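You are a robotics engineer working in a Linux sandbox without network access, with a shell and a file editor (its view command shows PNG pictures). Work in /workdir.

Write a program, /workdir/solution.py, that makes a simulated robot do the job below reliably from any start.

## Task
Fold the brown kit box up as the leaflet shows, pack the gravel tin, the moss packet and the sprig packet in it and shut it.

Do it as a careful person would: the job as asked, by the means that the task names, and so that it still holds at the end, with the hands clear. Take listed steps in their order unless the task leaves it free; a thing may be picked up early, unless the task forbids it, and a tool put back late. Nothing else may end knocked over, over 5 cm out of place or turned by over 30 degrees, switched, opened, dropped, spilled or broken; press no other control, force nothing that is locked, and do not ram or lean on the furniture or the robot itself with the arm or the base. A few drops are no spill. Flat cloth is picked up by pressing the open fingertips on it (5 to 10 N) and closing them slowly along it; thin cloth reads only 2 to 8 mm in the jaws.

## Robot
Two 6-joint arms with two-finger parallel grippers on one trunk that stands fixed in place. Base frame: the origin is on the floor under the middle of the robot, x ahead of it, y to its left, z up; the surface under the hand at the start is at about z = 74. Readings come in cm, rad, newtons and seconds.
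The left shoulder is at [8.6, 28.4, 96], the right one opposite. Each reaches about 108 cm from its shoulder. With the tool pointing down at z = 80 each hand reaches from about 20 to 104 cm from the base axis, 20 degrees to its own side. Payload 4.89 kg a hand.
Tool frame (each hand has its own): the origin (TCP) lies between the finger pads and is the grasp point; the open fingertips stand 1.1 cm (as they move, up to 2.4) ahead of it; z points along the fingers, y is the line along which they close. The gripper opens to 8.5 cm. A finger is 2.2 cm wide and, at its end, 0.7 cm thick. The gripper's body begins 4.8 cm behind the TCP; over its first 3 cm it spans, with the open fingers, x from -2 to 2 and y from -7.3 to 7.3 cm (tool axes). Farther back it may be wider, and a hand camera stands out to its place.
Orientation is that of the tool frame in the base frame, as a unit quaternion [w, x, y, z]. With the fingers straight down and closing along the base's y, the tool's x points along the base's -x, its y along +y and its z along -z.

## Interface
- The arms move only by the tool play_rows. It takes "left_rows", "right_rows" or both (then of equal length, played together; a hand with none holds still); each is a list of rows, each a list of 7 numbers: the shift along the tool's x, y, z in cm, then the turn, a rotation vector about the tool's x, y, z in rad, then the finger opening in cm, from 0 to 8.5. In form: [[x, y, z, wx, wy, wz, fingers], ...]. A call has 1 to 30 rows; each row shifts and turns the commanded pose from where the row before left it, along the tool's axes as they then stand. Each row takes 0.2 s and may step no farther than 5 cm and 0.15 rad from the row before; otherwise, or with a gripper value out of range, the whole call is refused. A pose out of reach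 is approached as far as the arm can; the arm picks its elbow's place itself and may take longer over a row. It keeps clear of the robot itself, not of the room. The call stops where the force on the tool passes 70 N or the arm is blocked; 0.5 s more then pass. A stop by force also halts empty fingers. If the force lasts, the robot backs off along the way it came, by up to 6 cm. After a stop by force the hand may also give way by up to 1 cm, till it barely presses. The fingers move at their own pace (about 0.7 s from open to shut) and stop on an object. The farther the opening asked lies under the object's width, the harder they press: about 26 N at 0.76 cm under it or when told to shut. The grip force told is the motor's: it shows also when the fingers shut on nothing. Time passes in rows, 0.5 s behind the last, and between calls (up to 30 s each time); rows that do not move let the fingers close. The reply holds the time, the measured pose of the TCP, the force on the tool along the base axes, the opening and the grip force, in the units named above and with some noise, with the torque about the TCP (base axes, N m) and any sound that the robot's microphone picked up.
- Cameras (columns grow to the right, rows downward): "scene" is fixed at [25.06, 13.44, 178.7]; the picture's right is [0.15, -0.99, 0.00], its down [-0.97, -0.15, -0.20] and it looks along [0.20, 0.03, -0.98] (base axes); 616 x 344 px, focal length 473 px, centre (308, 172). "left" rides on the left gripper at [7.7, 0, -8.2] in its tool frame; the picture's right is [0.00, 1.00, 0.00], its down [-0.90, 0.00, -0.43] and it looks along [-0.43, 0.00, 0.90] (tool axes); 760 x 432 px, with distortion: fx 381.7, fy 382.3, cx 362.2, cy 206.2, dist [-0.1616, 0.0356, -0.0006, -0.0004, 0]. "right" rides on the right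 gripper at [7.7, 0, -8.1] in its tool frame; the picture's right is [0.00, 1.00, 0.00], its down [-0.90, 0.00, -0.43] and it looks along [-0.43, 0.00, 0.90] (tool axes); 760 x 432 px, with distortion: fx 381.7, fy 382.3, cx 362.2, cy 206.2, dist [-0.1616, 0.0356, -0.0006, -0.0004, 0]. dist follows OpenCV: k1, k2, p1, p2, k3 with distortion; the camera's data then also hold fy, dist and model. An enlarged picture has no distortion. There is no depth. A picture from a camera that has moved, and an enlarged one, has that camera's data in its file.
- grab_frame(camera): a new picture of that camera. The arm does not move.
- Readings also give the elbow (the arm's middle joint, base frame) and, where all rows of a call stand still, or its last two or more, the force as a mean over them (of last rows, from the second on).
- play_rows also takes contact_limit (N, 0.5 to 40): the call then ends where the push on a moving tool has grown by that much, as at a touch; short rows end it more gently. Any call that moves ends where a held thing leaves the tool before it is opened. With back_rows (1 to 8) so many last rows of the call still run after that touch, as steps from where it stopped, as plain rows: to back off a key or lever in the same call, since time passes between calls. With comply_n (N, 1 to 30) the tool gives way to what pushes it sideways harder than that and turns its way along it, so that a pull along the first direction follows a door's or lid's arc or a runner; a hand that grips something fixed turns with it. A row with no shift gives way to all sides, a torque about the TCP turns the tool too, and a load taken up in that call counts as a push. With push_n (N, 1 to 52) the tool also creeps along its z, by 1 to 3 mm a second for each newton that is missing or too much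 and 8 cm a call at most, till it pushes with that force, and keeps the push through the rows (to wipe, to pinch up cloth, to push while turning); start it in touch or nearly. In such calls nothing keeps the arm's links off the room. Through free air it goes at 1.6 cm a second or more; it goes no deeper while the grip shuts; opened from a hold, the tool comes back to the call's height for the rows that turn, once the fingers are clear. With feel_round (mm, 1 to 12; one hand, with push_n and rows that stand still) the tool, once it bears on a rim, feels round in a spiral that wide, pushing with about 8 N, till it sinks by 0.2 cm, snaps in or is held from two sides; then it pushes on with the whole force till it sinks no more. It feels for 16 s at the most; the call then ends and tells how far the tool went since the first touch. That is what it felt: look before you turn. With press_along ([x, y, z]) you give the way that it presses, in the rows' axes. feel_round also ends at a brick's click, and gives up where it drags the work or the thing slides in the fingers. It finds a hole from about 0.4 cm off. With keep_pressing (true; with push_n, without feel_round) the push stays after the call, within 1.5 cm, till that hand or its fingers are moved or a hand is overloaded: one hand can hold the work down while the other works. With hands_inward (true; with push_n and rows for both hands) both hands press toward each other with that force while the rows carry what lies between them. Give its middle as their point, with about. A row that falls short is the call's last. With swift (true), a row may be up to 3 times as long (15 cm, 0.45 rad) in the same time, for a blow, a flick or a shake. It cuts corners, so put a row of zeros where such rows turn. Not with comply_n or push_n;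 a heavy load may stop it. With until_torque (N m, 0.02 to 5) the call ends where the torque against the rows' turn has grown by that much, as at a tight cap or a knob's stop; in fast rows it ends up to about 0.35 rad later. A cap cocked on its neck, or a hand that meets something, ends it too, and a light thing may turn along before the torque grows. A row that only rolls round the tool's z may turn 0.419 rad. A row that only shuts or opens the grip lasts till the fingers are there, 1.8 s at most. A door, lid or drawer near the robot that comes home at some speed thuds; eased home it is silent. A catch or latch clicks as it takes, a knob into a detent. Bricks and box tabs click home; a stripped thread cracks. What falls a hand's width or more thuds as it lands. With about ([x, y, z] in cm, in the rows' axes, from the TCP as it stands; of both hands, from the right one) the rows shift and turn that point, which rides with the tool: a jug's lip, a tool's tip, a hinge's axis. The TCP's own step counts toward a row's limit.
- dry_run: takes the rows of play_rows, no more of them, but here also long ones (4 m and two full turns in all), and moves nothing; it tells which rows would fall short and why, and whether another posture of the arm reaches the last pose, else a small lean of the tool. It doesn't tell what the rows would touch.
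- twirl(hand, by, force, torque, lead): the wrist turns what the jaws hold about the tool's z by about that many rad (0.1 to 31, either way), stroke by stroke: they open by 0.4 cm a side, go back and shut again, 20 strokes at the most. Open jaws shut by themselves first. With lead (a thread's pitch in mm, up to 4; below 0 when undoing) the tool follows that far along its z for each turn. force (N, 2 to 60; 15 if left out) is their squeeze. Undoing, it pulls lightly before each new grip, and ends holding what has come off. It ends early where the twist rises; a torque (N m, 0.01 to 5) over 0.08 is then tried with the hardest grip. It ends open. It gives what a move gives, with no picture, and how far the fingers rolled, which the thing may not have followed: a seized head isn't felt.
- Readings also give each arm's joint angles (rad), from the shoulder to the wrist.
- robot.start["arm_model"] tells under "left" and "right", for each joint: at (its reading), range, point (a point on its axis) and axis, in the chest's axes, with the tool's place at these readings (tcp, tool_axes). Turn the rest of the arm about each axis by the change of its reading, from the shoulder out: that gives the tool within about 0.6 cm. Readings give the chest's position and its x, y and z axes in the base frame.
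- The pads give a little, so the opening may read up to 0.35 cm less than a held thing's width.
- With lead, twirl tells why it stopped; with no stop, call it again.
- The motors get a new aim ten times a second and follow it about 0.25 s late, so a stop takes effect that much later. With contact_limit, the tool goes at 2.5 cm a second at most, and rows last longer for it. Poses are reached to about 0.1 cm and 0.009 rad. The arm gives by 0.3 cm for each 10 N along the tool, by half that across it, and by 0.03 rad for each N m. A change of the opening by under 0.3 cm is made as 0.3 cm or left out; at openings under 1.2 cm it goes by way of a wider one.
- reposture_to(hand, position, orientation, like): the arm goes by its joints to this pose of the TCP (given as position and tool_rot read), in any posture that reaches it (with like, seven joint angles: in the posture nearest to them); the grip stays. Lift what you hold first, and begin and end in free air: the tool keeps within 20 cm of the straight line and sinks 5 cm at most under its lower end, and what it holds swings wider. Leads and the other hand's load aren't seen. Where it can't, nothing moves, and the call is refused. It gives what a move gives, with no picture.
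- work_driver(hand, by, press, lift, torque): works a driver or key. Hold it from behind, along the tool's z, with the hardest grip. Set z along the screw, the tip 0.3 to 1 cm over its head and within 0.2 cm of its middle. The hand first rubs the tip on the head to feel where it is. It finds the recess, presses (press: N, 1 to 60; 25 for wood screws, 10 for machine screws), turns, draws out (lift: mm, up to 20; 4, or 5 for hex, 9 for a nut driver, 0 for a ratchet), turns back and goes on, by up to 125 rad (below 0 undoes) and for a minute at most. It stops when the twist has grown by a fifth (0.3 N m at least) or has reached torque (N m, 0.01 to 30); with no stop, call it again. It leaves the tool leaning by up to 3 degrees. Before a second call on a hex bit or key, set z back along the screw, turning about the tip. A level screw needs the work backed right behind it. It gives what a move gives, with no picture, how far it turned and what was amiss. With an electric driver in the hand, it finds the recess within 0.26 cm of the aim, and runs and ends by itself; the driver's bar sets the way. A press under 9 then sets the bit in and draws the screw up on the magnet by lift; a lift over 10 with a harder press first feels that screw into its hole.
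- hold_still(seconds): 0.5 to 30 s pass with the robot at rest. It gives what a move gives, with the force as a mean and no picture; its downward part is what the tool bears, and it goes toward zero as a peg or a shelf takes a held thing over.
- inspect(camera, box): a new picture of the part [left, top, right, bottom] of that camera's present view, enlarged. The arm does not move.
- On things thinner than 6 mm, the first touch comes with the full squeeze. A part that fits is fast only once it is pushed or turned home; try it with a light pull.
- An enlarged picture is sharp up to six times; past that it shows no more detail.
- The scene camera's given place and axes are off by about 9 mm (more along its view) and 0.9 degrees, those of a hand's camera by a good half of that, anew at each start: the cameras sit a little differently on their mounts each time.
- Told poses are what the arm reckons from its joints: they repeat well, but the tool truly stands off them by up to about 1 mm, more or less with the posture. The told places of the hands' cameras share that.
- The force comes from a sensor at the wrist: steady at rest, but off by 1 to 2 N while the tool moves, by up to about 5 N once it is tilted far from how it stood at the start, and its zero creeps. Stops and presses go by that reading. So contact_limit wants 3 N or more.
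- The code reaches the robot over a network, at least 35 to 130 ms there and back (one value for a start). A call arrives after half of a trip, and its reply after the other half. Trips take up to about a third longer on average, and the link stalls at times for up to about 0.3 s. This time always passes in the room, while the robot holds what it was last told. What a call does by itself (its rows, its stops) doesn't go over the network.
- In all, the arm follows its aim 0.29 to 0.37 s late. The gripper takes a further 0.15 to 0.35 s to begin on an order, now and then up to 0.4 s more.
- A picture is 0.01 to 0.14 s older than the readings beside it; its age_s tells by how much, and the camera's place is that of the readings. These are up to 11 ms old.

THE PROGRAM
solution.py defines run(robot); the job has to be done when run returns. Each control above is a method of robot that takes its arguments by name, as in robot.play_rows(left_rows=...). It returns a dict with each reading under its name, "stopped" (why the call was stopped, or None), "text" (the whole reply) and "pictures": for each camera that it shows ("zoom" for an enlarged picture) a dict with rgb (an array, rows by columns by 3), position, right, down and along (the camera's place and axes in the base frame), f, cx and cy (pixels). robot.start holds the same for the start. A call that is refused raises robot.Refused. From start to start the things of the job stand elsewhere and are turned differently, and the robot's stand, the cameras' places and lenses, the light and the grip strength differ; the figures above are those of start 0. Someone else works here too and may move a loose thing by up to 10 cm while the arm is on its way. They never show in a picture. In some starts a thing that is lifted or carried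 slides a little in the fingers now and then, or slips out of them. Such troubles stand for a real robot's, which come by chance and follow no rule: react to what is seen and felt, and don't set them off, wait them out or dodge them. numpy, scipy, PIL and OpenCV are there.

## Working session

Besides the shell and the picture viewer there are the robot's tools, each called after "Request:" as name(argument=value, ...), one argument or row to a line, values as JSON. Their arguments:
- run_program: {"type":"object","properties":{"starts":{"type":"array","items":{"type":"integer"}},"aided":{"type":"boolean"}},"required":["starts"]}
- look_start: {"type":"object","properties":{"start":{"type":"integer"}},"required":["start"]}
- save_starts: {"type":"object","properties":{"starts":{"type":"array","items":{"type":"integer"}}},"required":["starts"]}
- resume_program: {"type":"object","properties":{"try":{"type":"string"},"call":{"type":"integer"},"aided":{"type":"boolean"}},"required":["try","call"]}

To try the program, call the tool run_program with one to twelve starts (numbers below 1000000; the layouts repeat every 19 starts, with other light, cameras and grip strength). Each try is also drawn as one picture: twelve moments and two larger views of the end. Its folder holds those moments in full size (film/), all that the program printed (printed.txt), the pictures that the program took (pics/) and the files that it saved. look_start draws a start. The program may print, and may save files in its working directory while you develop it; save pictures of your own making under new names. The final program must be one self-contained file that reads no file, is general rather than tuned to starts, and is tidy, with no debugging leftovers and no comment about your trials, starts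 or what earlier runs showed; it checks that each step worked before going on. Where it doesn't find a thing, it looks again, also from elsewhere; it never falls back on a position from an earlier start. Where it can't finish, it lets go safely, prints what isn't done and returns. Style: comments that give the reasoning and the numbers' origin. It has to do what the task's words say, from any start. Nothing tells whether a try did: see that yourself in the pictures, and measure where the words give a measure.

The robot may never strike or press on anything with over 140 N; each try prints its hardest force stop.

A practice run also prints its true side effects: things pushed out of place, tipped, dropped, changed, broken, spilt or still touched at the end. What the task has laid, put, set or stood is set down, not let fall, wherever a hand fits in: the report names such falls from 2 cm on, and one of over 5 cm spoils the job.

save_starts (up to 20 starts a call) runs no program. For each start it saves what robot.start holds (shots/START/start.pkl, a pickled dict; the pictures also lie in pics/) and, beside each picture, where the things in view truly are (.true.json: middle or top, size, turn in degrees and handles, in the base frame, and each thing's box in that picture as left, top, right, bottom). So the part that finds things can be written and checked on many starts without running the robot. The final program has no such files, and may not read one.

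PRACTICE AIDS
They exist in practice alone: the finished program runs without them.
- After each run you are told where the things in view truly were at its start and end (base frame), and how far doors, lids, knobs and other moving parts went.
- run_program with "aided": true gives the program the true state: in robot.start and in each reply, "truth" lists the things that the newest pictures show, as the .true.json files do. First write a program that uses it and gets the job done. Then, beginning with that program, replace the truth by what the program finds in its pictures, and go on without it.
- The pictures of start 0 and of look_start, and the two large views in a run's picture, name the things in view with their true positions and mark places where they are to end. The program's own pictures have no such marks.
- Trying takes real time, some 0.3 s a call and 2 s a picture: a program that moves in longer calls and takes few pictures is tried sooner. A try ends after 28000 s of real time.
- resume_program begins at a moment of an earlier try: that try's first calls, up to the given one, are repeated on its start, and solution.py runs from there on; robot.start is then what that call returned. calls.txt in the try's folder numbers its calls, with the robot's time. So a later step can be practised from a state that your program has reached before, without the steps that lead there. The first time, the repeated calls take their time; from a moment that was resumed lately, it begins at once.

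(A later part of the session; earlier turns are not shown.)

Request:
run_program(
  starts=[19,20,21,22,23,24,25,26,27,28,29,30],
  aided=true,
)

```text
start 19: the program ran to its end; ended at 770 s after 360 calls; force stops 0; side effects: none; picture: runs/090_start19/film.png
truly, at the start (base frame, cm): brown kit box middle [42.5, 22.5, 74.1], turned -8.0 degrees; gravel tin middle [48.6, -15.0, 75.0], turned -128.0 degrees; brown kit box inside top [42.5, 22.7, 74.3], turned -8.0 degrees; moss packet middle [36.6, -18.9, 75.0], turned 28.0 degrees; sprig packet middle [67.0, -2.5, 75.0], turned -123.0 degrees; brown kit box right back ear middle [56.0, 32.9, 74.1], turned to 0.0 degrees (shut 90.0, open 0.0); brown kit box right side middle [54.2, 20.8, 74.1], turned to 0.0 degrees (shut 90.0, open 0.0); brown kit box back wall middle [44.3, 34.7, 74.1], turned to -0.0 degrees (shut 90.0, open 0.0); leaflet middle [77.9, 28.3, 87.3], turned -91.0 degrees; brown kit box right lid wing middle [56.8, 45.1, 74.1], turned to 0.0 degrees (shut 90.0, open 0.0); brown kit box lid middle [46.0, 46.4, 74.1], turned to 0.0 degrees (shut 90.0, open 0.0); brown kit box right front ear middle [52.4, 8.6, 74.1], turned to -0.0 degrees (shut 90.0, open 0.0); brown kit box front wall middle [40.7, 10.3, 74.1], turned to -0.0 degrees (shut 90.0, open 0.0); brown kit box left back ear middle [32.6, 36.4, 74.1], turned to 0.0 degrees (shut 90.0, open 0.0); brown kit box left side middle [30.8, 24.2, 74.1], turned to 0.0 degrees (shut 90.0, open 0.0); brown kit box wall top middle [40.2, 7.4, 74.1], turned to -0.0 degrees (shut 90.0, open 0.0)
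truly, at the end (base frame, cm): brown kit box wall top middle [49.0, -17.2, 79.4], turned to 94.2 degrees (shut 90.0, open 0.0); brown kit box lid flap middle [49.0, -16.5, 77.1], turned to 85.7 degrees (shut 90.0, open 0.0); brown kit box front wall middle [49.0, -17.6, 76.8], turned to 89.5 degrees (shut 90.0, open 0.0); brown kit box inner wall middle [49.0, -16.9, 76.8], turned to 86.2 degrees (shut 90.0, open 0.0); brown kit box lid middle [49.0, -7.2, 79.4], turned to 92.8 degrees (shut 90.0, open 0.0); brown kit box right lid wing middle [57.7, -7.6, 77.3], turned to 90.1 degrees (shut 90.0, open 0.0); brown kit box right side middle [58.2, -7.9, 76.8], turned to 89.7 degrees (shut 90.0, open 0.0); brown kit box left lid wing middle [40.4, -7.5, 77.3], turned to 91.0 degrees (shut 90.0, open 0.0); brown kit box left side middle [39.9, -7.9, 76.8], turned to 89.7 degrees (shut 90.0, open 0.0); brown kit box back wall middle [49.1, 1.9, 76.8], turned to 87.6 degrees (shut 90.0, open 0.0); leaflet middle [77.9, 28.3, 87.3], turned -91.0 degrees
truly, parts that move: brown kit box right back ear turns from 90 (shut) to 0 (open) degrees: 0 at the start, 0 to 151.6 on the way, 89.5 at the end; brown kit box right side turns from 90 (shut) to 0 (open) degrees: 0 at the start, 0 to 128.7 on the way, 89.7 at the end; brown kit box back wall turns from 90 (shut) to 0 (open) degrees: -0 at the start, -0.2 to 90.5 on the way, 87.6 at the end; brown kit box right lid wing turns from 90 (shut) to 0 (open) degrees: 0 at the start, 0 to 154.4 on the way, 90.1 at the end; brown kit box lid turns from 90 (shut) to 0 (open) degrees: 0 at the start, -2.5 to 92.8 on the way, 92.8 at the end; brown kit box right front ear turns from 90 (shut) to 0 (open) degrees: -0 at the start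, -0 to 138.5 on the way, 89.6 at the end; brown kit box front wall turns from 90 (shut) to 0 (open) degrees: -0 at the start, -0 to 91.1 on the way, 89.5 at the end; brown kit box left back ear turns from 90 (shut) to 0 (open) degrees: 0 at the start, -0.3 to 151.9 on the way, 89.5 at the end
The box is folded, packed and shut.
end 360 calls 770 s sim, 511 s real  NS=90 FS=90 NFE=90 FFE=90 NBE=90 FBE=90 FW=90 WT=94 IW=86 BW=88 LID=93 NW=91 FWG=90 FL=86

start 20: the program ran to its end; ended at 741 s after 361 calls; force stops 0; side effects: none; picture: runs/090_start20/film.png
truly, at the start (base frame, cm): brown kit box middle [39.5, 20.8, 74.1], turned 13.0 degrees; gravel tin middle [27.6, -5.4, 75.0], turned -50.0 degrees; brown kit box inside top [39.4, 21.0, 74.3], turned 13.0 degrees; moss packet middle [38.3, -8.5, 75.0], turned -53.0 degrees; sprig packet middle [56.5, -13.7, 75.0], turned -90.0 degrees; leaflet middle [73.6, 33.7, 87.3], turned -98.0 degrees; brown kit box right side middle [51.0, 23.6, 74.1], turned to 0.0 degrees (shut 90.0, open 0.0); brown kit box right back ear middle [48.1, 35.5, 74.1], turned to 0.0 degrees (shut 90.0, open 0.0); brown kit box inner wall middle [43.7, 3.1, 74.1], turned to -0.0 degrees (shut 90.0, open 0.0); brown kit box right front ear middle [53.8, 11.6, 74.1], turned to -0.0 degrees (shut 90.0, open 0.0); brown kit box wall top middle [43.0, 5.9, 74.1], turned to -0.0 degrees (shut 90.0, open 0.0); brown kit box back wall middle [36.6, 32.8, 74.1], turned to -0.0 degrees (shut 90.0, open 0.0); brown kit box right lid wing middle [44.3, 47.1, 74.1], turned to 0.0 degrees (shut 90.0, open 0.0); brown kit box front wall middle [42.3, 8.8, 74.1], turned to -0.0 degrees (shut 90.0, open 0.0); brown kit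 box lid middle [33.9, 44.3, 74.1], turned to 0.0 degrees (shut 90.0, open 0.0); brown kit box left front ear middle [30.8, 6.2, 74.1], turned to -0.0 degrees (shut 90.0, open 0.0)
truly, at the end (base frame, cm): brown kit box wall top middle [42.6, -17.7, 79.4], turned to 94.1 degrees (shut 90.0, open 0.0); brown kit box front wall middle [42.6, -18.0, 76.8], turned to 89.5 degrees (shut 90.0, open 0.0); brown kit box lid flap middle [42.6, -16.9, 77.0], turned to 85.6 degrees (shut 90.0, open 0.0); brown kit box inner wall middle [42.6, -17.4, 76.8], turned to 86.1 degrees (shut 90.0, open 0.0); brown kit box lid middle [42.5, -7.6, 79.3], turned to 93.1 degrees (shut 90.0, open 0.0); brown kit box right lid wing middle [51.2, -7.9, 77.2], turned to 90.9 degrees (shut 90.0, open 0.0); brown kit box right side middle [51.7, -8.3, 76.8], turned to 89.7 degrees (shut 90.0, open 0.0); brown kit box left lid wing middle [33.8, -8.0, 77.2], turned to 89.2 degrees (shut 90.0, open 0.0); brown kit box left side middle [33.4, -8.4, 76.8], turned to 89.7 degrees (shut 90.0, open 0.0); brown kit box back wall middle [42.5, 1.4, 76.8], turned to 87.7 degrees (shut 90.0, open 0.0); leaflet middle [73.6, 33.7, 87.3], turned -98.0 degrees
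truly, parts that move: brown kit box right side turns from 90 (shut) to 0 (open) degrees: 0 at the start, 0 to 129.7 on the way, 89.7 at the end; brown kit box right back ear turns from 90 (shut) to 0 (open) degrees: 0 at the start, 0 to 149.5 on the way, 89.5 at the end; brown kit box inner wall turns from 90 (shut) to 0 (open) degrees: -0 at the start, -0.1 to 108.5 on the way, 86.1 at the end; brown kit box right front ear turns from 90 (shut) to 0 (open) degrees: -0 at the start, -0 to 138.4 on the way, 89.6 at the end; brown kit box wall top turns from 90 (shut) to 0 (open) degrees: -0 at the start, -0 to 97.2 on the way, 94.1 at the end; brown kit box back wall turns from 90 (shut) to 0 (open) degrees: -0 at the start, -0.2 to 90.7 on the way, 87.7 at the end; brown kit box right lid wing turns from 90 (shut) to 0 (open) degrees: 0 at the start, 0 to 156.1 on the way, 90.9 at the end; brown kit box front wall turns from 90 (shut) to 0 (open) degrees: -0 at the start, -0 to 91 on the way, 89.5 at the end
The box is folded, packed and shut.
end 361 calls 741 s sim, 498 s real  NS=90 FS=90 NFE=90 FFE=90 NBE=90 FBE=90 FW=90 WT=94 IW=86 BW=88 LID=93 NW=89 FWG=91 FL=86

start 21: the program ran to its end; ended at 880 s after 428 calls; force stops 0; side effects: none; picture: runs/090_start21/film.png
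truly, at the start (base frame, cm): brown kit box middle [38.6, -2.1, 74.1], turned -2.0 degrees; gravel tin middle [53.0, -34.9, 75.0], turned 10.0 degrees; brown kit box inside top [38.6, -1.9, 74.3], turned -2.0 degrees; sprig packet middle [59.2, -15.0, 75.0], turned -122.0 degrees; brown kit box right side middle [50.4, -2.6, 74.1], turned to 0.0 degrees (shut 90.0, open 0.0); brown kit box right back ear middle [50.9, 9.7, 74.1], turned to 0.0 degrees (shut 90.0, open 0.0); brown kit box right front ear middle [50.0, -14.8, 74.1], turned to -0.0 degrees (shut 90.0, open 0.0); leaflet middle [72.2, 20.8, 87.3], turned -86.0 degrees; brown kit box back wall middle [39.1, 10.2, 74.1], turned to -0.0 degrees (shut 90.0, open 0.0); brown kit box front wall middle [38.2, -14.4, 74.1], turned to -0.0 degrees (shut 90.0, open 0.0); brown kit box wall top middle [38.1, -17.4, 74.1], turned to -0.0 degrees (shut 90.0, open 0.0); brown kit box right lid wing middle [50.3, 21.9, 74.1], turned to 0.0 degrees (shut 90.0, open 0.0); brown kit box inner wall middle [38.0, -20.4, 74.1], turned to -0.0 degrees (shut 90.0, open 0.0); tray middle [45.3, -84.0, 75.4], turned 0.0 degrees; brown kit box lid middle [39.5, 22.0, 74.1], turned to 0.0 degrees (shut 90.0, open 0.0); brown kit box left side middle [26.8, -1.7, 74.1], turned to 0.0 degrees (shut 90.0, open 0.0)
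truly, at the end (base frame, cm): brown kit box wall top middle [43.9, -17.4, 79.4], turned to 93.7 degrees (shut 90.0, open 0.0); brown kit box front wall middle [43.9, -17.7, 76.8], turned to 89.5 degrees (shut 90.0, open 0.0); brown kit box inner wall middle [43.9, -17.0, 76.8], turned to 86.7 degrees (shut 90.0, open 0.0); brown kit box lid flap middle [43.9, -16.6, 76.9], turned to 84.9 degrees (shut 90.0, open 0.0); brown kit box lid middle [43.9, -7.3, 79.3], turned to 93.5 degrees (shut 90.0, open 0.0); brown kit box right lid wing middle [52.6, -7.7, 77.2], turned to 91.8 degrees (shut 90.0, open 0.0); brown kit box right side middle [53.1, -8.1, 76.8], turned to 89.8 degrees (shut 90.0, open 0.0); brown kit box left lid wing middle [35.2, -7.5, 77.2], turned to 89.8 degrees (shut 90.0, open 0.0); brown kit box left side middle [34.8, -7.9, 76.8], turned to 89.6 degrees (shut 90.0, open 0.0); brown kit box back wall middle [44.0, 1.8, 76.8], turned to 87.7 degrees (shut 90.0, open 0.0); leaflet middle [72.2, 20.8, 87.3], turned -86.0 degrees
truly, parts that move: brown kit box right side turns from 90 (shut) to 0 (open) degrees: 0 at the start, 0 to 133.6 on the way, 89.8 at the end; brown kit box right back ear turns from 90 (shut) to 0 (open) degrees: 0 at the start, -0.2 to 148.2 on the way, 89.5 at the end; brown kit box right front ear turns from 90 (shut) to 0 (open) degrees: -0 at the start, -0 to 136.8 on the way, 89.6 at the end; brown kit box back wall turns from 90 (shut) to 0 (open) degrees: -0 at the start, -0.2 to 90.9 on the way, 87.7 at the end; brown kit box front wall turns from 90 (shut) to 0 (open) degrees: -0 at the start, -0 to 91.2 on the way, 89.5 at the end; brown kit box wall top turns from 90 (shut) to 0 (open) degrees: -0 at the start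, -0 to 97 on the way, 93.7 at the end; brown kit box right lid wing turns from 90 (shut) to 0 (open) degrees: 0 at the start, 0 to 157.5 on the way, 91.8 at the end; brown kit box inner wall turns from 90 (shut) to 0 (open) degrees: -0 at the start, -0.2 to 109.6 on the way, 86.7 at the end
Trying again: the gravel tin is not between the fingers
Trying again: stopped in row 14 (right hand): the held thing left the tool; the commanded pose is now the measured one
The box is folded, packed and shut.
end 428 calls 879 s sim, 577 s real  NS=90 FS=90 NFE=90 FFE=90 NBE=90 FBE=90 FW=90 WT=94 IW=87 BW=88 LID=94 NW=90 FWG=92 FL=85

start 22: the program ran to its end; ended at 769 s after 363 calls; force stops 0; side effects: none; picture: runs/090_start22/film.png
truly, at the start (base frame, cm): brown kit box middle [42.6, 21.5, 74.1], turned 0.0 degrees; gravel tin middle [31.8, -11.2, 75.0], turned -170.0 degrees; brown kit box inside top [42.6, 21.7, 74.3], turned 0.0 degrees; moss packet middle [42.3, -6.9, 75.0], turned -5.0 degrees; sprig packet middle [63.5, -7.7, 75.0], turned 9.0 degrees; brown kit box right back ear middle [54.4, 33.8, 74.1], turned to 0.0 degrees (shut 90.0, open 0.0); brown kit box back wall middle [42.6, 33.8, 74.1], turned to -0.0 degrees (shut 90.0, open 0.0); brown kit box right side middle [54.4, 21.5, 74.1], turned to 0.0 degrees (shut 90.0, open 0.0); brown kit box right lid wing middle [53.3, 46.0, 74.1], turned to 0.0 degrees (shut 90.0, open 0.0); brown kit box lid middle [42.6, 45.6, 74.1], turned to 0.0 degrees (shut 90.0, open 0.0); brown kit box inner wall middle [42.6, 3.2, 74.1], turned to -0.0 degrees (shut 90.0, open 0.0); leaflet middle [75.3, 36.8, 87.3], turned -91.0 degrees; brown kit box right front ear middle [54.4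, 9.3, 74.1], turned to -0.0 degrees (shut 90.0, open 0.0); brown kit box wall top middle [42.6, 6.2, 74.1], turned to -0.0 degrees (shut 90.0, open 0.0); brown kit box left back ear middle [30.8, 33.8, 74.1], turned to 0.0 degrees (shut 90.0, open 0.0); brown kit box front wall middle [42.6, 9.2, 74.1], turned to -0.0 degrees (shut 90.0, open 0.0)
truly, at the end (base frame, cm): brown kit box wall top middle [46.1, -16.8, 79.4], turned to 94.3 degrees (shut 90.0, open 0.0); brown kit box front wall middle [46.1, -17.2, 76.8], turned to 89.5 degrees (shut 90.0, open 0.0); brown kit box lid flap middle [46.1, -16.1, 77.0], turned to 85.5 degrees (shut 90.0, open 0.0); brown kit box inner wall middle [46.1, -16.5, 76.8], turned to 86.2 degrees (shut 90.0, open 0.0); brown kit box lid middle [46.2, -6.8, 79.3], turned to 93.1 degrees (shut 90.0, open 0.0); brown kit box right lid wing middle [54.8, -7.2, 77.2], turned to 90.5 degrees (shut 90.0, open 0.0); brown kit box right side middle [55.3, -7.6, 76.8], turned to 89.7 degrees (shut 90.0, open 0.0); brown kit box left lid wing middle [37.5, -7.0, 77.2], turned to 90.3 degrees (shut 90.0, open 0.0); brown kit box left side middle [37.0, -7.4, 76.8], turned to 89.7 degrees (shut 90.0, open 0.0); brown kit box back wall middle [46.2, 2.3, 76.8], turned to 87.7 degrees (shut 90.0, open 0.0); leaflet middle [75.3, 36.8, 87.3], turned -91.0 degrees
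truly, parts that move: brown kit box right back ear turns from 90 (shut) to 0 (open) degrees: 0 at the start, -0.1 to 148.7 on the way, 89.5 at the end; brown kit box back wall turns from 90 (shut) to 0 (open) degrees: -0 at the start, -0.2 to 90.5 on the way, 87.7 at the end; brown kit box right side turns from 90 (shut) to 0 (open) degrees: 0 at the start, 0 to 131.5 on the way, 89.7 at the end; brown kit box right lid wing turns from 90 (shut) to 0 (open) degrees: 0 at the start, 0 to 155 on the way, 90.5 at the end; brown kit box lid turns from 90 (shut) to 0 (open) degrees: 0 at the start, -2.5 to 93.1 on the way, 93.1 at the end; brown kit box inner wall turns from 90 (shut) to 0 (open) degrees: -0 at the start, -0 to 108.7 on the way, 86.2 at the end; brown kit box right front ear turns from 90 (shut) to 0 (open) degrees: -0 at the start, -0 to 138.9 on the way, 89.6 at the end; brown kit box wall top turns from 90 (shut) to 0 (open) degrees: -0 at the start, -0 to 96.8 on the way, 94.3 at the end
The box is folded, packed and shut.
end 363 calls 768 s sim, 501 s real  NS=90 FS=90 NFE=90 FFE=90 NBE=90 FBE=90 FW=90 WT=94 IW=86 BW=88 LID=93 NW=90 FWG=90 FL=86

start 23: the program ran to its end; ended at 750 s after 373 calls; force stops 0; side effects: none; picture: runs/090_start23/film.png
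truly, at the start (base frame, cm): brown kit box middle [50.2, 21.1, 74.1], turned -5.0 degrees; gravel tin middle [36.2, -7.8, 75.0], turned 49.0 degrees; brown kit box inside top [50.2, 21.3, 74.3], turned -5.0 degrees; moss packet middle [58.9, -16.5, 75.0], turned 57.0 degrees; sprig packet middle [55.9, -6.0, 75.0], turned 153.0 degrees; leaflet middle [83.7, 18.7, 87.3], turned -98.0 degrees; brown kit box right back ear middle [62.9, 32.4, 74.1], turned to 0.0 degrees (shut 90.0, open 0.0); brown kit box right lid wing middle [62.9, 44.6, 74.1], turned to 0.0 degrees (shut 90.0, open 0.0); brown kit box right side middle [61.9, 20.1, 74.1], turned to 0.0 degrees (shut 90.0, open 0.0); brown kit box back wall middle [51.2, 33.4, 74.1], turned to -0.0 degrees (shut 90.0, open 0.0); brown kit box lid middle [52.2, 45.2, 74.1], turned to 0.0 degrees (shut 90.0, open 0.0); brown kit box right front ear middle [60.9, 7.9, 74.1], turned to -0.0 degrees (shut 90.0, open 0.0); brown kit box inner wall middle [48.7, 2.9, 74.1], turned to -0.0 degrees (shut 90.0, open 0.0); brown kit box lid flap middle [53.1, 56.5, 74.1], turned to 0.0 degrees (shut 90.0, open 0.0); brown kit box wall top middle [48.9, 5.9, 74.1], turned to -0.0 degrees (shut 90.0, open 0.0); brown kit box left back ear middle [39.4, 34.3, 74.1], turned to 0.0 degrees (shut 90.0, open 0.0)
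truly, at the end (base frame, cm): brown kit box wall top middle [48.6, -17.8, 79.4], turned to 93.3 degrees (shut 90.0, open 0.0); brown kit box front wall middle [48.6, -18.1, 76.8], turned to 89.5 degrees (shut 90.0, open 0.0); brown kit box inner wall middle [48.6, -17.4, 76.8], turned to 87.0 degrees (shut 90.0, open 0.0); brown kit box lid flap middle [48.7, -17.0, 76.8], turned to 84.9 degrees (shut 90.0, open 0.0); brown kit box lid middle [48.7, -7.7, 79.2], turned to 93.7 degrees (shut 90.0, open 0.0); brown kit box right lid wing middle [57.5, -8.1, 77.1], turned to 89.5 degrees (shut 90.0, open 0.0); brown kit box right side middle [57.8, -8.5, 76.8], turned to 90.8 degrees (shut 90.0, open 0.0); brown kit box left lid wing middle [40.0, -7.9, 77.1], turned to 89.4 degrees (shut 90.0, open 0.0); brown kit box left side middle [39.6, -8.3, 76.8], turned to 89.6 degrees (shut 90.0, open 0.0); brown kit box back wall middle [48.8, 1.3, 76.8], turned to 87.7 degrees (shut 90.0, open 0.0); leaflet middle [83.7, 18.7, 87.3], turned -98.0 degrees
truly, parts that move: brown kit box right back ear turns from 90 (shut) to 0 (open) degrees: 0 at the start, -0.2 to 151.5 on the way, 89.5 at the end; brown kit box right lid wing turns from 90 (shut) to 0 (open) degrees: 0 at the start, 0 to 152.7 on the way, 89.5 at the end; brown kit box right side turns from 90 (shut) to 0 (open) degrees: 0 at the start, 0 to 133.2 on the way, 90.8 at the end; brown kit box back wall turns from 90 (shut) to 0 (open) degrees: -0 at the start, -0.2 to 90.5 on the way, 87.7 at the end; brown kit box lid turns from 90 (shut) to 0 (open) degrees: 0 at the start, -2.5 to 93.7 on the way, 93.7 at the end; brown kit box right front ear turns from 90 (shut) to 0 (open) degrees: -0 at the start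, -0 to 135.5 on the way, 89.6 at the end; brown kit box inner wall turns from 90 (shut) to 0 (open) degrees: -0 at the start, -0 to 110.7 on the way, 87 at the end; brown kit box lid flap turns from 90 (shut) to 0 (open) degrees: 0 at the start, 0 to 110.5 on the way, 84.9 at the end
The box is folded, packed and shut.
end 373 calls 750 s sim, 520 s real  NS=90 FS=91 NFE=90 FFE=90 NBE=90 FBE=90 FW=90 WT=93 IW=87 BW=88 LID=94 NW=89 FWG=90 FL=85

start 24: the program ran to its end; ended at 745 s after 367 calls; force stops 0; side effects: none; picture: runs/090_start24/film.png
truly, at the start (base frame, cm): brown kit box middle [47.5, 17.7, 74.1], turned -1.0 degrees; gravel tin middle [47.8, -10.8, 75.0], turned -151.0 degrees; brown kit box inside top [47.5, 17.9, 74.3], turned -1.0 degrees; moss packet middle [35.1, -12.2, 75.0], turned 57.0 degrees; sprig packet middle [62.3, -18.6, 75.0], turned 15.0 degrees; brown kit box right back ear middle [59.5, 29.7, 74.1], turned to 0.0 degrees (shut 90.0, open 0.0); brown kit box back wall middle [47.7, 30.0, 74.1], turned to -0.0 degrees (shut 90.0, open 0.0); brown kit box right lid wing middle [58.8, 42.0, 74.1], turned to 0.0 degrees (shut 90.0, open 0.0); brown kit box right side middle [59.3, 17.5, 74.1], turned to 0.0 degrees (shut 90.0, open 0.0); leaflet middle [78.4, 16.1, 87.3], turned -103.0 degrees; brown kit box lid middle [48.0, 41.8, 74.1], turned to 0.0 degrees (shut 90.0, open 0.0); brown kit box inner wall middle [47.1, -0.5, 74.1], turned to -0.0 degrees (shut 90.0, open 0.0); brown kit box left back ear middle [35.9, 30.2, 74.1], turned to 0.0 degrees (shut 90.0, open 0.0); brown kit box right front ear middle [59.1, 5.2, 74.1], turned to -0.0 degrees (shut 90.0, open 0.0); brown kit box wall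 top middle [47.2, 2.4, 74.1], turned to -0.0 degrees (shut 90.0, open 0.0); brown kit box left lid wing middle [37.2, 42.4, 74.1], turned to 0.0 degrees (shut 90.0, open 0.0)
truly, at the end (base frame, cm): brown kit box wall top middle [46.3, -17.6, 79.4], turned to 93.9 degrees (shut 90.0, open 0.0); brown kit box lid flap middle [46.3, -16.9, 77.1], turned to 85.5 degrees (shut 90.0, open 0.0); brown kit box front wall middle [46.3, -18.0, 76.8], turned to 89.5 degrees (shut 90.0, open 0.0); brown kit box inner wall middle [46.3, -17.3, 76.8], turned to 86.5 degrees (shut 90.0, open 0.0); brown kit box lid middle [46.3, -7.6, 79.4], turned to 92.9 degrees (shut 90.0, open 0.0); brown kit box right lid wing middle [55.0, -7.9, 77.3], turned to 90.4 degrees (shut 90.0, open 0.0); brown kit box right side middle [55.4, -8.3, 76.8], turned to 90.6 degrees (shut 90.0, open 0.0); brown kit box left lid wing middle [37.5, -7.9, 77.3], turned to 88.8 degrees (shut 90.0, open 0.0); brown kit box left side middle [37.1, -8.3, 76.8], turned to 89.7 degrees (shut 90.0, open 0.0); brown kit box back wall middle [46.3, 1.5, 76.8], turned to 87.6 degrees (shut 90.0, open 0.0); leaflet middle [78.4, 16.1, 87.3], turned -103.0 degrees
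truly, parts that move: brown kit box right back ear turns from 90 (shut) to 0 (open) degrees: 0 at the start, 0 to 149.1 on the way, 89.5 at the end; brown kit box back wall turns from 90 (shut) to 0 (open) degrees: -0 at the start, -0.4 to 90.5 on the way, 87.6 at the end; brown kit box right lid wing turns from 90 (shut) to 0 (open) degrees: 0 at the start, 0 to 155 on the way, 90.4 at the end; brown kit box right side turns from 90 (shut) to 0 (open) degrees: 0 at the start, 0 to 129.8 on the way, 90.6 at the end; brown kit box lid turns from 90 (shut) to 0 (open) degrees: 0 at the start, -2.5 to 92.9 on the way, 92.9 at the end; brown kit box inner wall turns from 90 (shut) to 0 (open) degrees: -0 at the start, -0.1 to 110.4 on the way, 86.5 at the end; brown kit box left back ear turns from 90 (shut) to 0 (open) degrees: 0 at the start, -0.1 to 150.8 on the way, 89.5 at the end; brown kit box right front ear turns from 90 (shut) to 0 (open) degrees: -0 at the start, -0 to 138 on the way, 89.6 at the end
The box is folded, packed and shut.
end 367 calls 745 s sim, 499 s real  NS=90 FS=91 NFE=90 FFE=90 NBE=90 FBE=90 FW=90 WT=94 IW=86 BW=88 LID=93 NW=89 FWG=90 FL=86

start 25: the program ran to its end; ended at 842 s after 401 calls; force stops 0; side effects: none; picture: runs/090_start25/film.png
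truly, at the start (base frame, cm): brown kit box middle [50.1, 5.8, 74.1], turned -19.0 degrees; gravel tin middle [44.3, -22.5, 75.0], turned -124.0 degrees; brown kit box inside top [50.1, 6.0, 74.3], turned -19.0 degrees; moss packet middle [66.3, -29.7, 75.0], turned -104.0 degrees; sprig packet middle [68.8, -19.4, 75.0], turned 87.0 degrees; brown kit box back wall middle [54.2, 17.4, 74.1], turned to -0.0 degrees (shut 90.0, open 0.0); brown kit box right back ear middle [65.3, 13.5, 74.1], turned to 0.0 degrees (shut 90.0, open 0.0); brown kit box right side middle [61.2, 1.9, 74.1], turned to 0.0 degrees (shut 90.0, open 0.0); brown kit box left back ear middle [43.0, 21.3, 74.1], turned to 0.0 degrees (shut 90.0, open 0.0); brown kit box left side middle [38.9, 9.7, 74.1], turned to 0.0 degrees (shut 90.0, open 0.0); brown kit box lid middle [58.1, 28.6, 74.1], turned to 0.0 degrees (shut 90.0, open 0.0); brown kit box front wall middle [46.0, -5.8, 74.1], turned to -0.0 degrees (shut 90.0, open 0.0); brown kit box right lid wing middle [68.4, 25.3, 74.1], turned to 0.0 degrees (shut 90.0, open 0.0); brown kit box right front ear middle [57.1, -9.7, 74.1], turned to -0.0 degrees (shut 90.0, open 0.0); brown kit box left lid wing middle [48.0, 32.5, 74.1], turned to 0.0 degrees (shut 90.0, open 0.0); brown kit box wall top middle [45.0, -8.6, 74.1], turned to -0.0 degrees (shut 90.0, open 0.0)
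truly, at the end (base frame, cm): brown kit box wall top middle [54.0, -17.1, 79.4], turned to 94.3 degrees (shut 90.0, open 0.0); brown kit box lid flap middle [54.0, -16.3, 77.0], turned to 85.6 degrees (shut 90.0, open 0.0); brown kit box front wall middle [54.0, -17.4, 76.8], turned to 89.5 degrees (shut 90.0, open 0.0); brown kit box inner wall middle [54.0, -16.7, 76.8], turned to 86.0 degrees (shut 90.0, open 0.0); brown kit box lid middle [54.1, -7.0, 79.3], turned to 93.0 degrees (shut 90.0, open 0.0); brown kit box right lid wing middle [62.8, -7.4, 77.2], turned to 90.9 degrees (shut 90.0, open 0.0); brown kit box right side middle [63.3, -7.8, 76.8], turned to 89.7 degrees (shut 90.0, open 0.0); brown kit box left lid wing middle [45.4, -7.3, 77.2], turned to 90.0 degrees (shut 90.0, open 0.0); brown kit box left side middle [45.0, -7.6, 76.8], turned to 89.7 degrees (shut 90.0, open 0.0); brown kit box back wall middle [54.2, 2.0, 76.8], turned to 87.6 degrees (shut 90.0, open 0.0); leaflet middle [85.8, 9.8, 87.3], turned -96.0 degrees
truly, parts that move: brown kit box back wall turns from 90 (shut) to 0 (open) degrees: -0 at the start, -0.2 to 90.6 on the way, 87.6 at the end; brown kit box right back ear turns from 90 (shut) to 0 (open) degrees: 0 at the start, 0 to 148.1 on the way, 89.5 at the end; brown kit box right side turns from 90 (shut) to 0 (open) degrees: 0 at the start, 0 to 129.1 on the way, 89.7 at the end; brown kit box left back ear turns from 90 (shut) to 0 (open) degrees: 0 at the start, -0.2 to 152.8 on the way, 89.5 at the end; brown kit box left side turns from 90 (shut) to 0 (open) degrees: 0 at the start, 0 to 131.1 on the way, 89.7 at the end; brown kit box lid turns from 90 (shut) to 0 (open) degrees: 0 at the start, -2.5 to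 93 on the way, 93 at the end; brown kit box front wall turns from 90 (shut) to 0 (open) degrees: -0 at the start, -0 to 90.9 on the way, 89.5 at the end; brown kit box right lid wing turns from 90 (shut) to 0 (open) degrees: 0 at the start, 0 to 155.7 on the way, 90.9 at the end
Trying again: the moss packet is not between the fingers
The box is folded, packed and shut.
end 401 calls 841 s sim, 539 s real  NS=90 FS=90 NFE=90 FFE=90 NBE=90 FBE=90 FW=90 WT=94 IW=86 BW=88 LID=93 NW=90 FWG=91 FL=86

start 26: the program ran to its end; ended at 770 s after 381 calls; force stops 0; side effects: none; picture: runs/090_start26/film.png
truly, at the start (base frame, cm): brown kit box middle [49.7, 9.2, 74.1], turned -2.0 degrees; gravel tin middle [37.7, -20.7, 75.0], turned 166.0 degrees; brown kit box inside top [49.7, 9.4, 74.3], turned -2.0 degrees; moss packet middle [66.1, -8.1, 75.0], turned 64.0 degrees; sprig packet middle [53.3, -26.8, 75.0], turned -179.0 degrees; brown kit box back wall middle [50.3, 21.5, 74.1], turned to -0.0 degrees (shut 90.0, open 0.0); brown kit box right back ear middle [62.0, 20.9, 74.1], turned to 0.0 degrees (shut 90.0, open 0.0); brown kit box right side middle [61.5, 8.7, 74.1], turned to 0.0 degrees (shut 90.0, open 0.0); brown kit box left back ear middle [38.5, 21.9, 74.1], turned to 0.0 degrees (shut 90.0, open 0.0); brown kit box lid middle [50.8, 33.3, 74.1], turned to 0.0 degrees (shut 90.0, open 0.0); brown kit box left side middle [37.9, 9.7, 74.1], turned to 0.0 degrees (shut 90.0, open 0.0); brown kit box right lid wing middle [61.5, 33.2, 74.1], turned to 0.0 degrees (shut 90.0, open 0.0); brown kit box front wall middle [49.2, -3.1, 74.1], turned to -0.0 degrees (shut 90.0, open 0.0); leaflet middle [81.2, 29.1, 87.3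], turned -91.0 degrees; brown kit box right front ear middle [61.0, -3.6, 74.1], turned to -0.0 degrees (shut 90.0, open 0.0); brown kit box left lid wing middle [40.0, 34.1, 74.1], turned to 0.0 degrees (shut 90.0, open 0.0)
truly, at the end (base frame, cm): brown kit box wall top middle [47.6, -17.3, 79.4], turned to 94.0 degrees (shut 90.0, open 0.0); brown kit box front wall middle [47.6, -17.7, 76.8], turned to 89.5 degrees (shut 90.0, open 0.0); brown kit box inner wall middle [47.6, -17.0, 76.8], turned to 86.4 degrees (shut 90.0, open 0.0); brown kit box lid flap middle [47.6, -16.6, 76.9], turned to 84.9 degrees (shut 90.0, open 0.0); brown kit box lid middle [47.6, -7.3, 79.3], turned to 93.5 degrees (shut 90.0, open 0.0); brown kit box right lid wing middle [56.3, -7.6, 77.2], turned to 90.3 degrees (shut 90.0, open 0.0); brown kit box right side middle [56.7, -8.0, 76.8], turned to 89.7 degrees (shut 90.0, open 0.0); brown kit box left lid wing middle [38.9, -7.6, 77.2], turned to 89.6 degrees (shut 90.0, open 0.0); brown kit box left side middle [38.4, -8.0, 76.8], turned to 89.7 degrees (shut 90.0, open 0.0); brown kit box back wall middle [47.6, 1.8, 76.8], turned to 87.7 degrees (shut 90.0, open 0.0); leaflet middle [81.2, 29.1, 87.3], turned -91.0 degrees
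truly, parts that move: brown kit box back wall turns from 90 (shut) to 0 (open) degrees: -0 at the start, -0.2 to 90.6 on the way, 87.7 at the end; brown kit box right back ear turns from 90 (shut) to 0 (open) degrees: 0 at the start, -0.2 to 149.8 on the way, 89.5 at the end; brown kit box right side turns from 90 (shut) to 0 (open) degrees: 0 at the start, 0 to 133.3 on the way, 89.7 at the end; brown kit box left back ear turns from 90 (shut) to 0 (open) degrees: 0 at the start, 0 to 151.2 on the way, 89.5 at the end; brown kit box lid turns from 90 (shut) to 0 (open) degrees: 0 at the start, -2.5 to 93.5 on the way, 93.5 at the end; brown kit box left side turns from 90 (shut) to 0 (open) degrees: 0 at the start, 0 to 128.3 on the way, 89.7 at the end; brown kit box right lid wing turns from 90 (shut) to 0 (open) degrees: 0 at the start, 0 to 155 on the way, 90.3 at the end; brown kit box front wall turns from 90 (shut) to 0 (open) degrees: -0 at the start, -0 to 91.2 on the way, 89.5 at the end
Trying again: the sprig packet is not between the fingers
The box is folded, packed and shut.
end 381 calls 770 s sim, 511 s real  NS=90 FS=90 NFE=90 FFE=90 NBE=90 FBE=90 FW=90 WT=94 IW=86 BW=88 LID=94 NW=90 FWG=90 FL=85

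start 27: the program ran to its end; ended at 800 s after 383 calls; force stops 0; side effects: none; picture: runs/090_start27/film.png
truly, at the start (base frame, cm): brown kit box middle [38.5, 19.6, 74.1], turned -37.0 degrees; gravel tin middle [53.9, -1.5, 75.0], turned -172.0 degrees; brown kit box inside top [38.6, 19.7, 74.3], turned -37.0 degrees; moss packet middle [41.6, -21.7, 75.0], turned -93.0 degrees; sprig packet middle [44.9, -11.1, 75.0], turned -62.0 degrees; leaflet middle [77.5, 27.7, 87.3], turned -90.0 degrees; brown kit box right lid wing middle [62.0, 32.4, 74.1], turned to 0.0 degrees (shut 90.0, open 0.0); brown kit box lid flap middle [60.1, 47.7, 74.1], turned to 0.0 degrees (shut 90.0, open 0.0); brown kit box lid middle [53.2, 38.7, 74.1], turned to 0.0 degrees (shut 90.0, open 0.0); brown kit box right back ear middle [55.3, 22.1, 74.1], turned to 0.0 degrees (shut 90.0, open 0.0); brown kit box back wall middle [46.0, 29.4, 74.1], turned to -0.0 degrees (shut 90.0, open 0.0); brown kit box left lid wing middle [44.8, 45.6, 74.1], turned to 0.0 degrees (shut 90.0, open 0.0); brown kit box right front ear middle [40.4, 2.7, 74.1], turned to -0.0 degrees (shut 90.0, open 0.0); brown kit box left back ear middle [36.6, 36.5, 74.1], turned to 0.0 degrees (shut 90.0, open 0.0)
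truly, at the end (base frame, cm): brown kit box wall top middle [46.2, -17.2, 79.4], turned to 94.3 degrees (shut 90.0, open 0.0); brown kit box lid flap middle [46.2, -16.4, 77.0], turned to 85.5 degrees (shut 90.0, open 0.0); brown kit box front wall middle [46.2, -17.5, 76.8], turned to 89.5 degrees (shut 90.0, open 0.0); brown kit box inner wall middle [46.2, -16.9, 76.8], turned to 86.2 degrees (shut 90.0, open 0.0); brown kit box lid middle [46.2, -7.1, 79.3], turned to 93.0 degrees (shut 90.0, open 0.0); brown kit box right lid wing middle [54.9, -7.5, 77.3], turned to 90.4 degrees (shut 90.0, open 0.0); brown kit box right side middle [55.3, -7.8, 76.8], turned to 89.7 degrees (shut 90.0, open 0.0); brown kit box left lid wing middle [37.4, -7.5, 77.3], turned to 89.2 degrees (shut 90.0, open 0.0); brown kit box left side middle [37.0, -7.9, 76.8], turned to 89.7 degrees (shut 90.0, open 0.0); brown kit box back wall middle [46.2, 1.9, 76.8], turned to 87.6 degrees (shut 90.0, open 0.0); leaflet middle [77.5, 27.7, 87.3], turned -90.0 degrees
truly, parts that move: brown kit box right lid wing turns from 90 (shut) to 0 (open) degrees: 0 at the start, 0 to 155.3 on the way, 90.4 at the end; brown kit box lid flap turns from 90 (shut) to 0 (open) degrees: 0 at the start, 0 to 108.3 on the way, 85.5 at the end; brown kit box lid turns from 90 (shut) to 0 (open) degrees: 0 at the start, -2.5 to 93 on the way, 93 at the end; brown kit box right back ear turns from 90 (shut) to 0 (open) degrees: 0 at the start, -0.2 to 149.8 on the way, 89.5 at the end; brown kit box back wall turns from 90 (shut) to 0 (open) degrees: -0 at the start, -0.2 to 90.5 on the way, 87.6 at the end; brown kit box left lid wing turns from 90 (shut) to 0 (open) degrees: 0 at the start, 0 to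 153.4 on the way, 89.2 at the end; brown kit box right front ear turns from 90 (shut) to 0 (open) degrees: -0 at the start, -0 to 138.4 on the way, 89.6 at the end; brown kit box left back ear turns from 90 (shut) to 0 (open) degrees: 0 at the start, 0 to 151.7 on the way, 89.5 at the end
The box is folded, packed and shut.
end 383 calls 800 s sim, 522 s real  NS=90 FS=90 NFE=90 FFE=90 NBE=90 FBE=90 FW=90 WT=94 IW=86 BW=88 LID=93 NW=89 FWG=90 FL=86

start 28: the program ran to its end; ended at 739 s after 366 calls; force stops 0; side effects: none; picture: runs/090_start28/film.png
truly, at the start (base frame, cm): brown kit box middle [39.8, 24.7, 74.1], turned 18.0 degrees; gravel tin middle [56.7, -17.1, 75.0], turned -77.0 degrees; brown kit box inside top [39.7, 24.9, 74.3], turned 18.0 degrees; moss packet middle [26.7, -11.0, 75.0], turned 50.0 degrees; sprig packet middle [38.3, -11.3, 75.0], turned -77.0 degrees; leaflet middle [68.3, 37.8, 87.3], turned -90.0 degrees; brown kit box right side middle [51.0, 28.4, 74.1], turned to 0.0 degrees (shut 90.0, open 0.0); brown kit box right back ear middle [47.2, 40.0, 74.1], turned to 0.0 degrees (shut 90.0, open 0.0); brown kit box right front ear middle [54.8, 16.7, 74.1], turned to -0.0 degrees (shut 90.0, open 0.0); brown kit box back wall middle [36.0, 36.5, 74.1], turned to -0.0 degrees (shut 90.0, open 0.0); brown kit box right lid wing middle [42.5, 51.4, 74.1], turned to 0.0 degrees (shut 90.0, open 0.0); brown kit box front wall middle [43.6, 13.0, 74.1], turned to -0.0 degrees (shut 90.0, open 0.0); brown kit box lid middle [32.3, 47.7, 74.1], turned to 0.0 degrees (shut 90.0, open 0.0); brown kit box wall top middle [44.5, 10.2, 74.1], turned to -0.0 degrees (shut 90.0, open 0.0); brown kit box inner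 wall middle [45.4, 7.4, 74.1], turned to -0.0 degrees (shut 90.0, open 0.0); brown kit box left side middle [28.5, 21.1, 74.1], turned to 0.0 degrees (shut 90.0, open 0.0)
truly, at the end (base frame, cm): brown kit box wall top middle [41.0, -17.5, 79.4], turned to 94.2 degrees (shut 90.0, open 0.0); brown kit box front wall middle [41.0, -17.8, 76.8], turned to 89.5 degrees (shut 90.0, open 0.0); brown kit box lid flap middle [41.0, -16.7, 77.0], turned to 85.3 degrees (shut 90.0, open 0.0); brown kit box inner wall middle [41.0, -17.2, 76.8], turned to 86.2 degrees (shut 90.0, open 0.0); brown kit box lid middle [40.9, -7.4, 79.3], turned to 93.2 degrees (shut 90.0, open 0.0); brown kit box right lid wing middle [49.6, -7.7, 77.2], turned to 90.5 degrees (shut 90.0, open 0.0); brown kit box right side middle [50.0, -8.1, 76.8], turned to 90.4 degrees (shut 90.0, open 0.0); brown kit box left lid wing middle [32.1, -7.8, 77.2], turned to 89.2 degrees (shut 90.0, open 0.0); brown kit box left side middle [31.7, -8.2, 76.8], turned to 89.7 degrees (shut 90.0, open 0.0); brown kit box back wall middle [40.8, 1.6, 76.8], turned to 87.7 degrees (shut 90.0, open 0.0); leaflet middle [68.3, 37.8, 87.3], turned -90.0 degrees
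truly, parts that move: brown kit box right side turns from 90 (shut) to 0 (open) degrees: 0 at the start, 0 to 129.8 on the way, 90.4 at the end; brown kit box right back ear turns from 90 (shut) to 0 (open) degrees: 0 at the start, 0 to 148.5 on the way, 89.5 at the end; brown kit box right front ear turns from 90 (shut) to 0 (open) degrees: -0 at the start, -0 to 138.2 on the way, 89.6 at the end; brown kit box back wall turns from 90 (shut) to 0 (open) degrees: -0 at the start, -0.2 to 90.5 on the way, 87.7 at the end; brown kit box right lid wing turns from 90 (shut) to 0 (open) degrees: 0 at the start, 0 to 155.1 on the way, 90.5 at the end; brown kit box front wall turns from 90 (shut) to 0 (open) degrees: -0 at the start, -0 to 91 on the way, 89.5 at the end; brown kit box lid turns from 90 (shut) to 0 (open) degrees: 0 at the start, -2.5 to 93.2 on the way, 93.2 at the end; brown kit box wall top turns from 90 (shut) to 0 (open) degrees: -0 at the start, -0 to 96.9 on the way, 94.2 at the end
The box is folded, packed and shut.
end 366 calls 739 s sim, 480 s real  NS=90 FS=90 NFE=90 FFE=90 NBE=90 FBE=90 FW=90 WT=94 IW=86 BW=88 LID=93 NW=89 FWG=90 FL=85

start 29: the program ran to its end; ended at 810 s after 381 calls; force stops 0; side effects: none; picture: runs/090_start29/film.png
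truly, at the start (base frame, cm): brown kit box middle [39.3, 11.7, 74.1], turned -19.0 degrees; gravel tin middle [48.9, -15.9, 75.0], turned -35.0 degrees; brown kit box inside top [39.3, 11.8, 74.3], turned -19.0 degrees; moss packet middle [35.9, -17.7, 75.0], turned -75.0 degrees; sprig packet middle [58.3, -23.5, 75.0], turned 88.0 degrees; leaflet middle [77.7, 21.2, 87.3], turned -95.0 degrees; brown kit box right back ear middle [54.4, 19.5, 74.1], turned to 0.0 degrees (shut 90.0, open 0.0); brown kit box right side middle [50.5, 7.9, 74.1], turned to 0.0 degrees (shut 90.0, open 0.0); brown kit box right lid wing middle [57.3, 31.5, 74.1], turned to 0.0 degrees (shut 90.0, open 0.0); brown kit box back wall middle [43.2, 23.4, 74.1], turned to -0.0 degrees (shut 90.0, open 0.0); brown kit box lid middle [46.9, 34.5, 74.1], turned to 0.0 degrees (shut 90.0, open 0.0); brown kit box right front ear middle [46.6, -3.7, 74.1], turned to -0.0 degrees (shut 90.0, open 0.0); tray middle [45.3, -79.0, 75.4], turned 0.0 degrees
truly, at the end (base frame, cm): brown kit box wall top middle [46.1, -17.3, 79.4], turned to 94.2 degrees (shut 90.0, open 0.0); brown kit box front wall middle [46.1, -17.6, 76.8], turned to 89.5 degrees (shut 90.0, open 0.0); brown kit box lid flap middle [46.1, -16.5, 77.0], turned to 85.2 degrees (shut 90.0, open 0.0); brown kit box inner wall middle [46.1, -17.0, 76.8], turned to 86.2 degrees (shut 90.0, open 0.0); brown kit box lid middle [46.2, -7.2, 79.3], turned to 93.2 degrees (shut 90.0, open 0.0); brown kit box right lid wing middle [54.9, -7.6, 77.2], turned to 90.0 degrees (shut 90.0, open 0.0); brown kit box right side middle [55.4, -8.0, 76.8], turned to 89.7 degrees (shut 90.0, open 0.0); brown kit box left lid wing middle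 [37.5, -7.5, 77.2], turned to 90.3 degrees (shut 90.0, open 0.0); brown kit box left side middle [37.1, -7.9, 76.8], turned to 89.7 degrees (shut 90.0, open 0.0); brown kit box back wall middle [46.3, 1.8, 76.8], turned to 87.7 degrees (shut 90.0, open 0.0); leaflet middle [77.7, 21.2, 87.3], turned -95.0 degrees
truly, parts that move: brown kit box right back ear turns from 90 (shut) to 0 (open) degrees: 0 at the start, -0.1 to 148.8 on the way, 89.5 at the end; brown kit box right side turns from 90 (shut) to 0 (open) degrees: 0 at the start, 0 to 132.2 on the way, 89.7 at the end; brown kit box right lid wing turns from 90 (shut) to 0 (open) degrees: 0 at the start, 0 to 154.3 on the way, 90 at the end; brown kit box back wall turns from 90 (shut) to 0 (open) degrees: -0 at the start, -0.2 to 90.5 on the way, 87.7 at the end; brown kit box lid turns from 90 (shut) to 0 (open) degrees: 0 at the start, -2.5 to 93.2 on the way, 93.2 at the end; brown kit box right front ear turns from 90 (shut) to 0 (open) degrees: -0 at the start, -0 to 137.8 on the way, 89.6 at the end; brown kit box left lid wing turns from 90 (shut) to 0 (open) degrees: 0 at the start, 0 to 155 on the way, 90.3 at the end; brown kit box front wall turns from 90 (shut) to 0 (open) degrees: -0 at the start, -0 to 91.2 on the way, 89.5 at the end
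The box is folded, packed and shut.
end 381 calls 810 s sim, 520 s real  NS=90 FS=90 NFE=90 FFE=90 NBE=90 FBE=90 FW=90 WT=94 IW=86 BW=88 LID=93 NW=90 FWG=90 FL=85

start 30: the program ran to its end; ended at 757 s after 357 calls; force stops 0; side effects: none; picture: runs/090_start30/film.png
truly, at the start (base frame, cm): brown kit box middle [47.4, 20.0, 74.1], turned -11.0 degrees; gravel tin middle [67.0, -3.3, 75.0], turned 84.0 degrees; brown kit box inside top [47.4, 20.2, 74.3], turned -11.0 degrees; moss packet middle [37.8, -6.3, 75.0], turned 84.0 degrees; sprig packet middle [51.6, -15.7, 75.0], turned 34.0 degrees; brown kit box right front ear middle [56.6, 5.7, 74.1], turned to -0.0 degrees (shut 90.0, open 0.0); brown kit box inner wall middle [43.8, 2.1, 74.1], turned to -0.0 degrees (shut 90.0, open 0.0); brown kit box back wall middle [49.8, 32.1, 74.1], turned to -0.0 degrees (shut 90.0, open 0.0); brown kit box wall top middle [44.4, 5.0, 74.1], turned to -0.0 degrees (shut 90.0, open 0.0); brown kit box right back ear middle [61.3, 29.7, 74.1], turned to 0.0 degrees (shut 90.0, open 0.0); leaflet middle [77.6, 37.0, 87.3], turned -85.0 degrees; brown kit box front wall middle [45.0, 7.9, 74.1], turned to -0.0 degrees (shut 90.0, open 0.0); brown kit box lid middle [52.1, 43.7, 74.1], turned to 0.0 degrees (shut 90.0, open 0.0); brown kit box right lid wing middle [62.7, 41.9, 74.1], turned to 0.0 degrees (shut 90.0, open 0.0); brown kit box right side middle [59.0, 17.7, 74.1], turned to 0.0 degrees (shut 90.0, open 0.0); brown kit box left back ear middle [38.2, 34.3, 74.1], turned to 0.0 degrees (shut 90.0, open 0.0)
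truly, at the end (base frame, cm): brown kit box wall top middle [46.2, -17.6, 79.4], turned to 94.4 degrees (shut 90.0, open 0.0); brown kit box front wall middle [46.2, -17.9, 76.8], turned to 89.5 degrees (shut 90.0, open 0.0); brown kit box lid flap middle [46.2, -16.8, 77.0], turned to 85.5 degrees (shut 90.0, open 0.0); brown kit box inner wall middle [46.2, -17.2, 76.8], turned to 86.0 degrees (shut 90.0, open 0.0); brown kit box lid middle [46.1, -7.5, 79.3], turned to 93.0 degrees (shut 90.0, open 0.0); brown kit box right lid wing middle [54.8, -7.7, 77.2], turned to 91.2 degrees (shut 90.0, open 0.0); brown kit box right side middle [55.3, -8.1, 76.8], turned to 89.7 degrees (shut 90.0, open 0.0); brown kit box left lid wing middle [37.4, -7.9, 77.2], turned to 89.0 degrees (shut 90.0, open 0.0); brown kit box left side middle [36.9, -8.3, 76.8], turned to 89.7 degrees (shut 90.0, open 0.0); brown kit box back wall middle [46.0, 1.6, 76.8], turned to 87.6 degrees (shut 90.0, open 0.0); leaflet middle [77.6, 37.0, 87.3], turned -85.0 degrees
truly, parts that move: brown kit box right front ear turns from 90 (shut) to 0 (open) degrees: -0 at the start, -0 to 139.1 on the way, 89.6 at the end; brown kit box inner wall turns from 90 (shut) to 0 (open) degrees: -0 at the start, -0 to 109 on the way, 86 at the end; brown kit box back wall turns from 90 (shut) to 0 (open) degrees: -0 at the start, -0.2 to 90.5 on the way, 87.6 at the end; brown kit box wall top turns from 90 (shut) to 0 (open) degrees: -0 at the start, -0 to 97.6 on the way, 94.4 at the end; brown kit box right back ear turns from 90 (shut) to 0 (open) degrees: 0 at the start, -0.2 to 148.4 on the way, 89.5 at the end; brown kit box front wall turns from 90 (shut) to 0 (open) degrees: -0 at the start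, -0 to 91.2 on the way, 89.5 at the end; brown kit box lid turns from 90 (shut) to 0 (open) degrees: 0 at the start, -2.5 to 93 on the way, 93 at the end; brown kit box right lid wing turns from 90 (shut) to 0 (open) degrees: 0 at the start, 0 to 156.4 on the way, 91.2 at the end
The box is folded, packed and shut.
end 357 calls 757 s sim, 492 s real  NS=90 FS=90 NFE=90 FFE=90 NBE=90 FBE=90 FW=90 WT=94 IW=86 BW=88 LID=93 NW=89 FWG=91 FL=86
```

```bash
cd /workdir; for s in 21 25 26; do echo "--- $s"; awk '/^== pack/,/^== draw/' runs/090_start$s/log.txt | grep -vE "fit_box" | cut -c1-150 | grep -E "find_item|STOP|w[0-9]" | awk '{print}' | grep -vE "l\[" | head -150 > /tmp/p$s.txt; wc -l /tmp/p$s.txt; done; grep -nE -B8 -A3 "w0\.[0-9]+ " /tmp/p25.txt | head -60
```

```text
--- 21
90 /tmp/p21.txt
--- 25
66 /tmp/p25.txt
--- 26
66 /tmp/p26.txt
15-   #28 find_item moss packet [ 66.43 -29.68  77.  ] err [0.13 0.02 1.  ] 
16-   #29 find_item gravel tin [ 44.22 -22.52   0.  ] err [ -0.08  -0.02 -56.  ] 
17- 231   483 play r[ 10.57 -52.73  13.97] w8.46 F[ 0  1 -1]
18-   #31 find_item sprig packet [55.39 26.96  1.  ] err [ 0.19 -0.04  0.  ] 
19-   #32 find_item moss packet [ 66.42 -29.72  76.  ] err [ 0.12 -0.02  0.  ] 
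20-   #33 find_item gravel tin [ 44.22 -22.52   0.  ] err [ -0.08  -0.02 -56.  ] 
21- 234   487 play r[ 10.36 -52.81   7.96] w6.98 F[0 1 0]
22- 236   492 play r[ 10.39 -52.85   0.74] w6.98 F[0 0 0]
23: 237   494 play r[ 10.38 -52.87   0.03] w0.00 F[0 0 0]
24- 239   498 play r[ 10.38 -52.87   0.09] w3.00 F[0 0 0]
25- 240   499 play r[ 10.4  -52.81   8.12] w3.00 F[0 0 0]
26- 241   501 play r[ 10.35 -52.85  25.97] w3.00 F[0 0 0]
```

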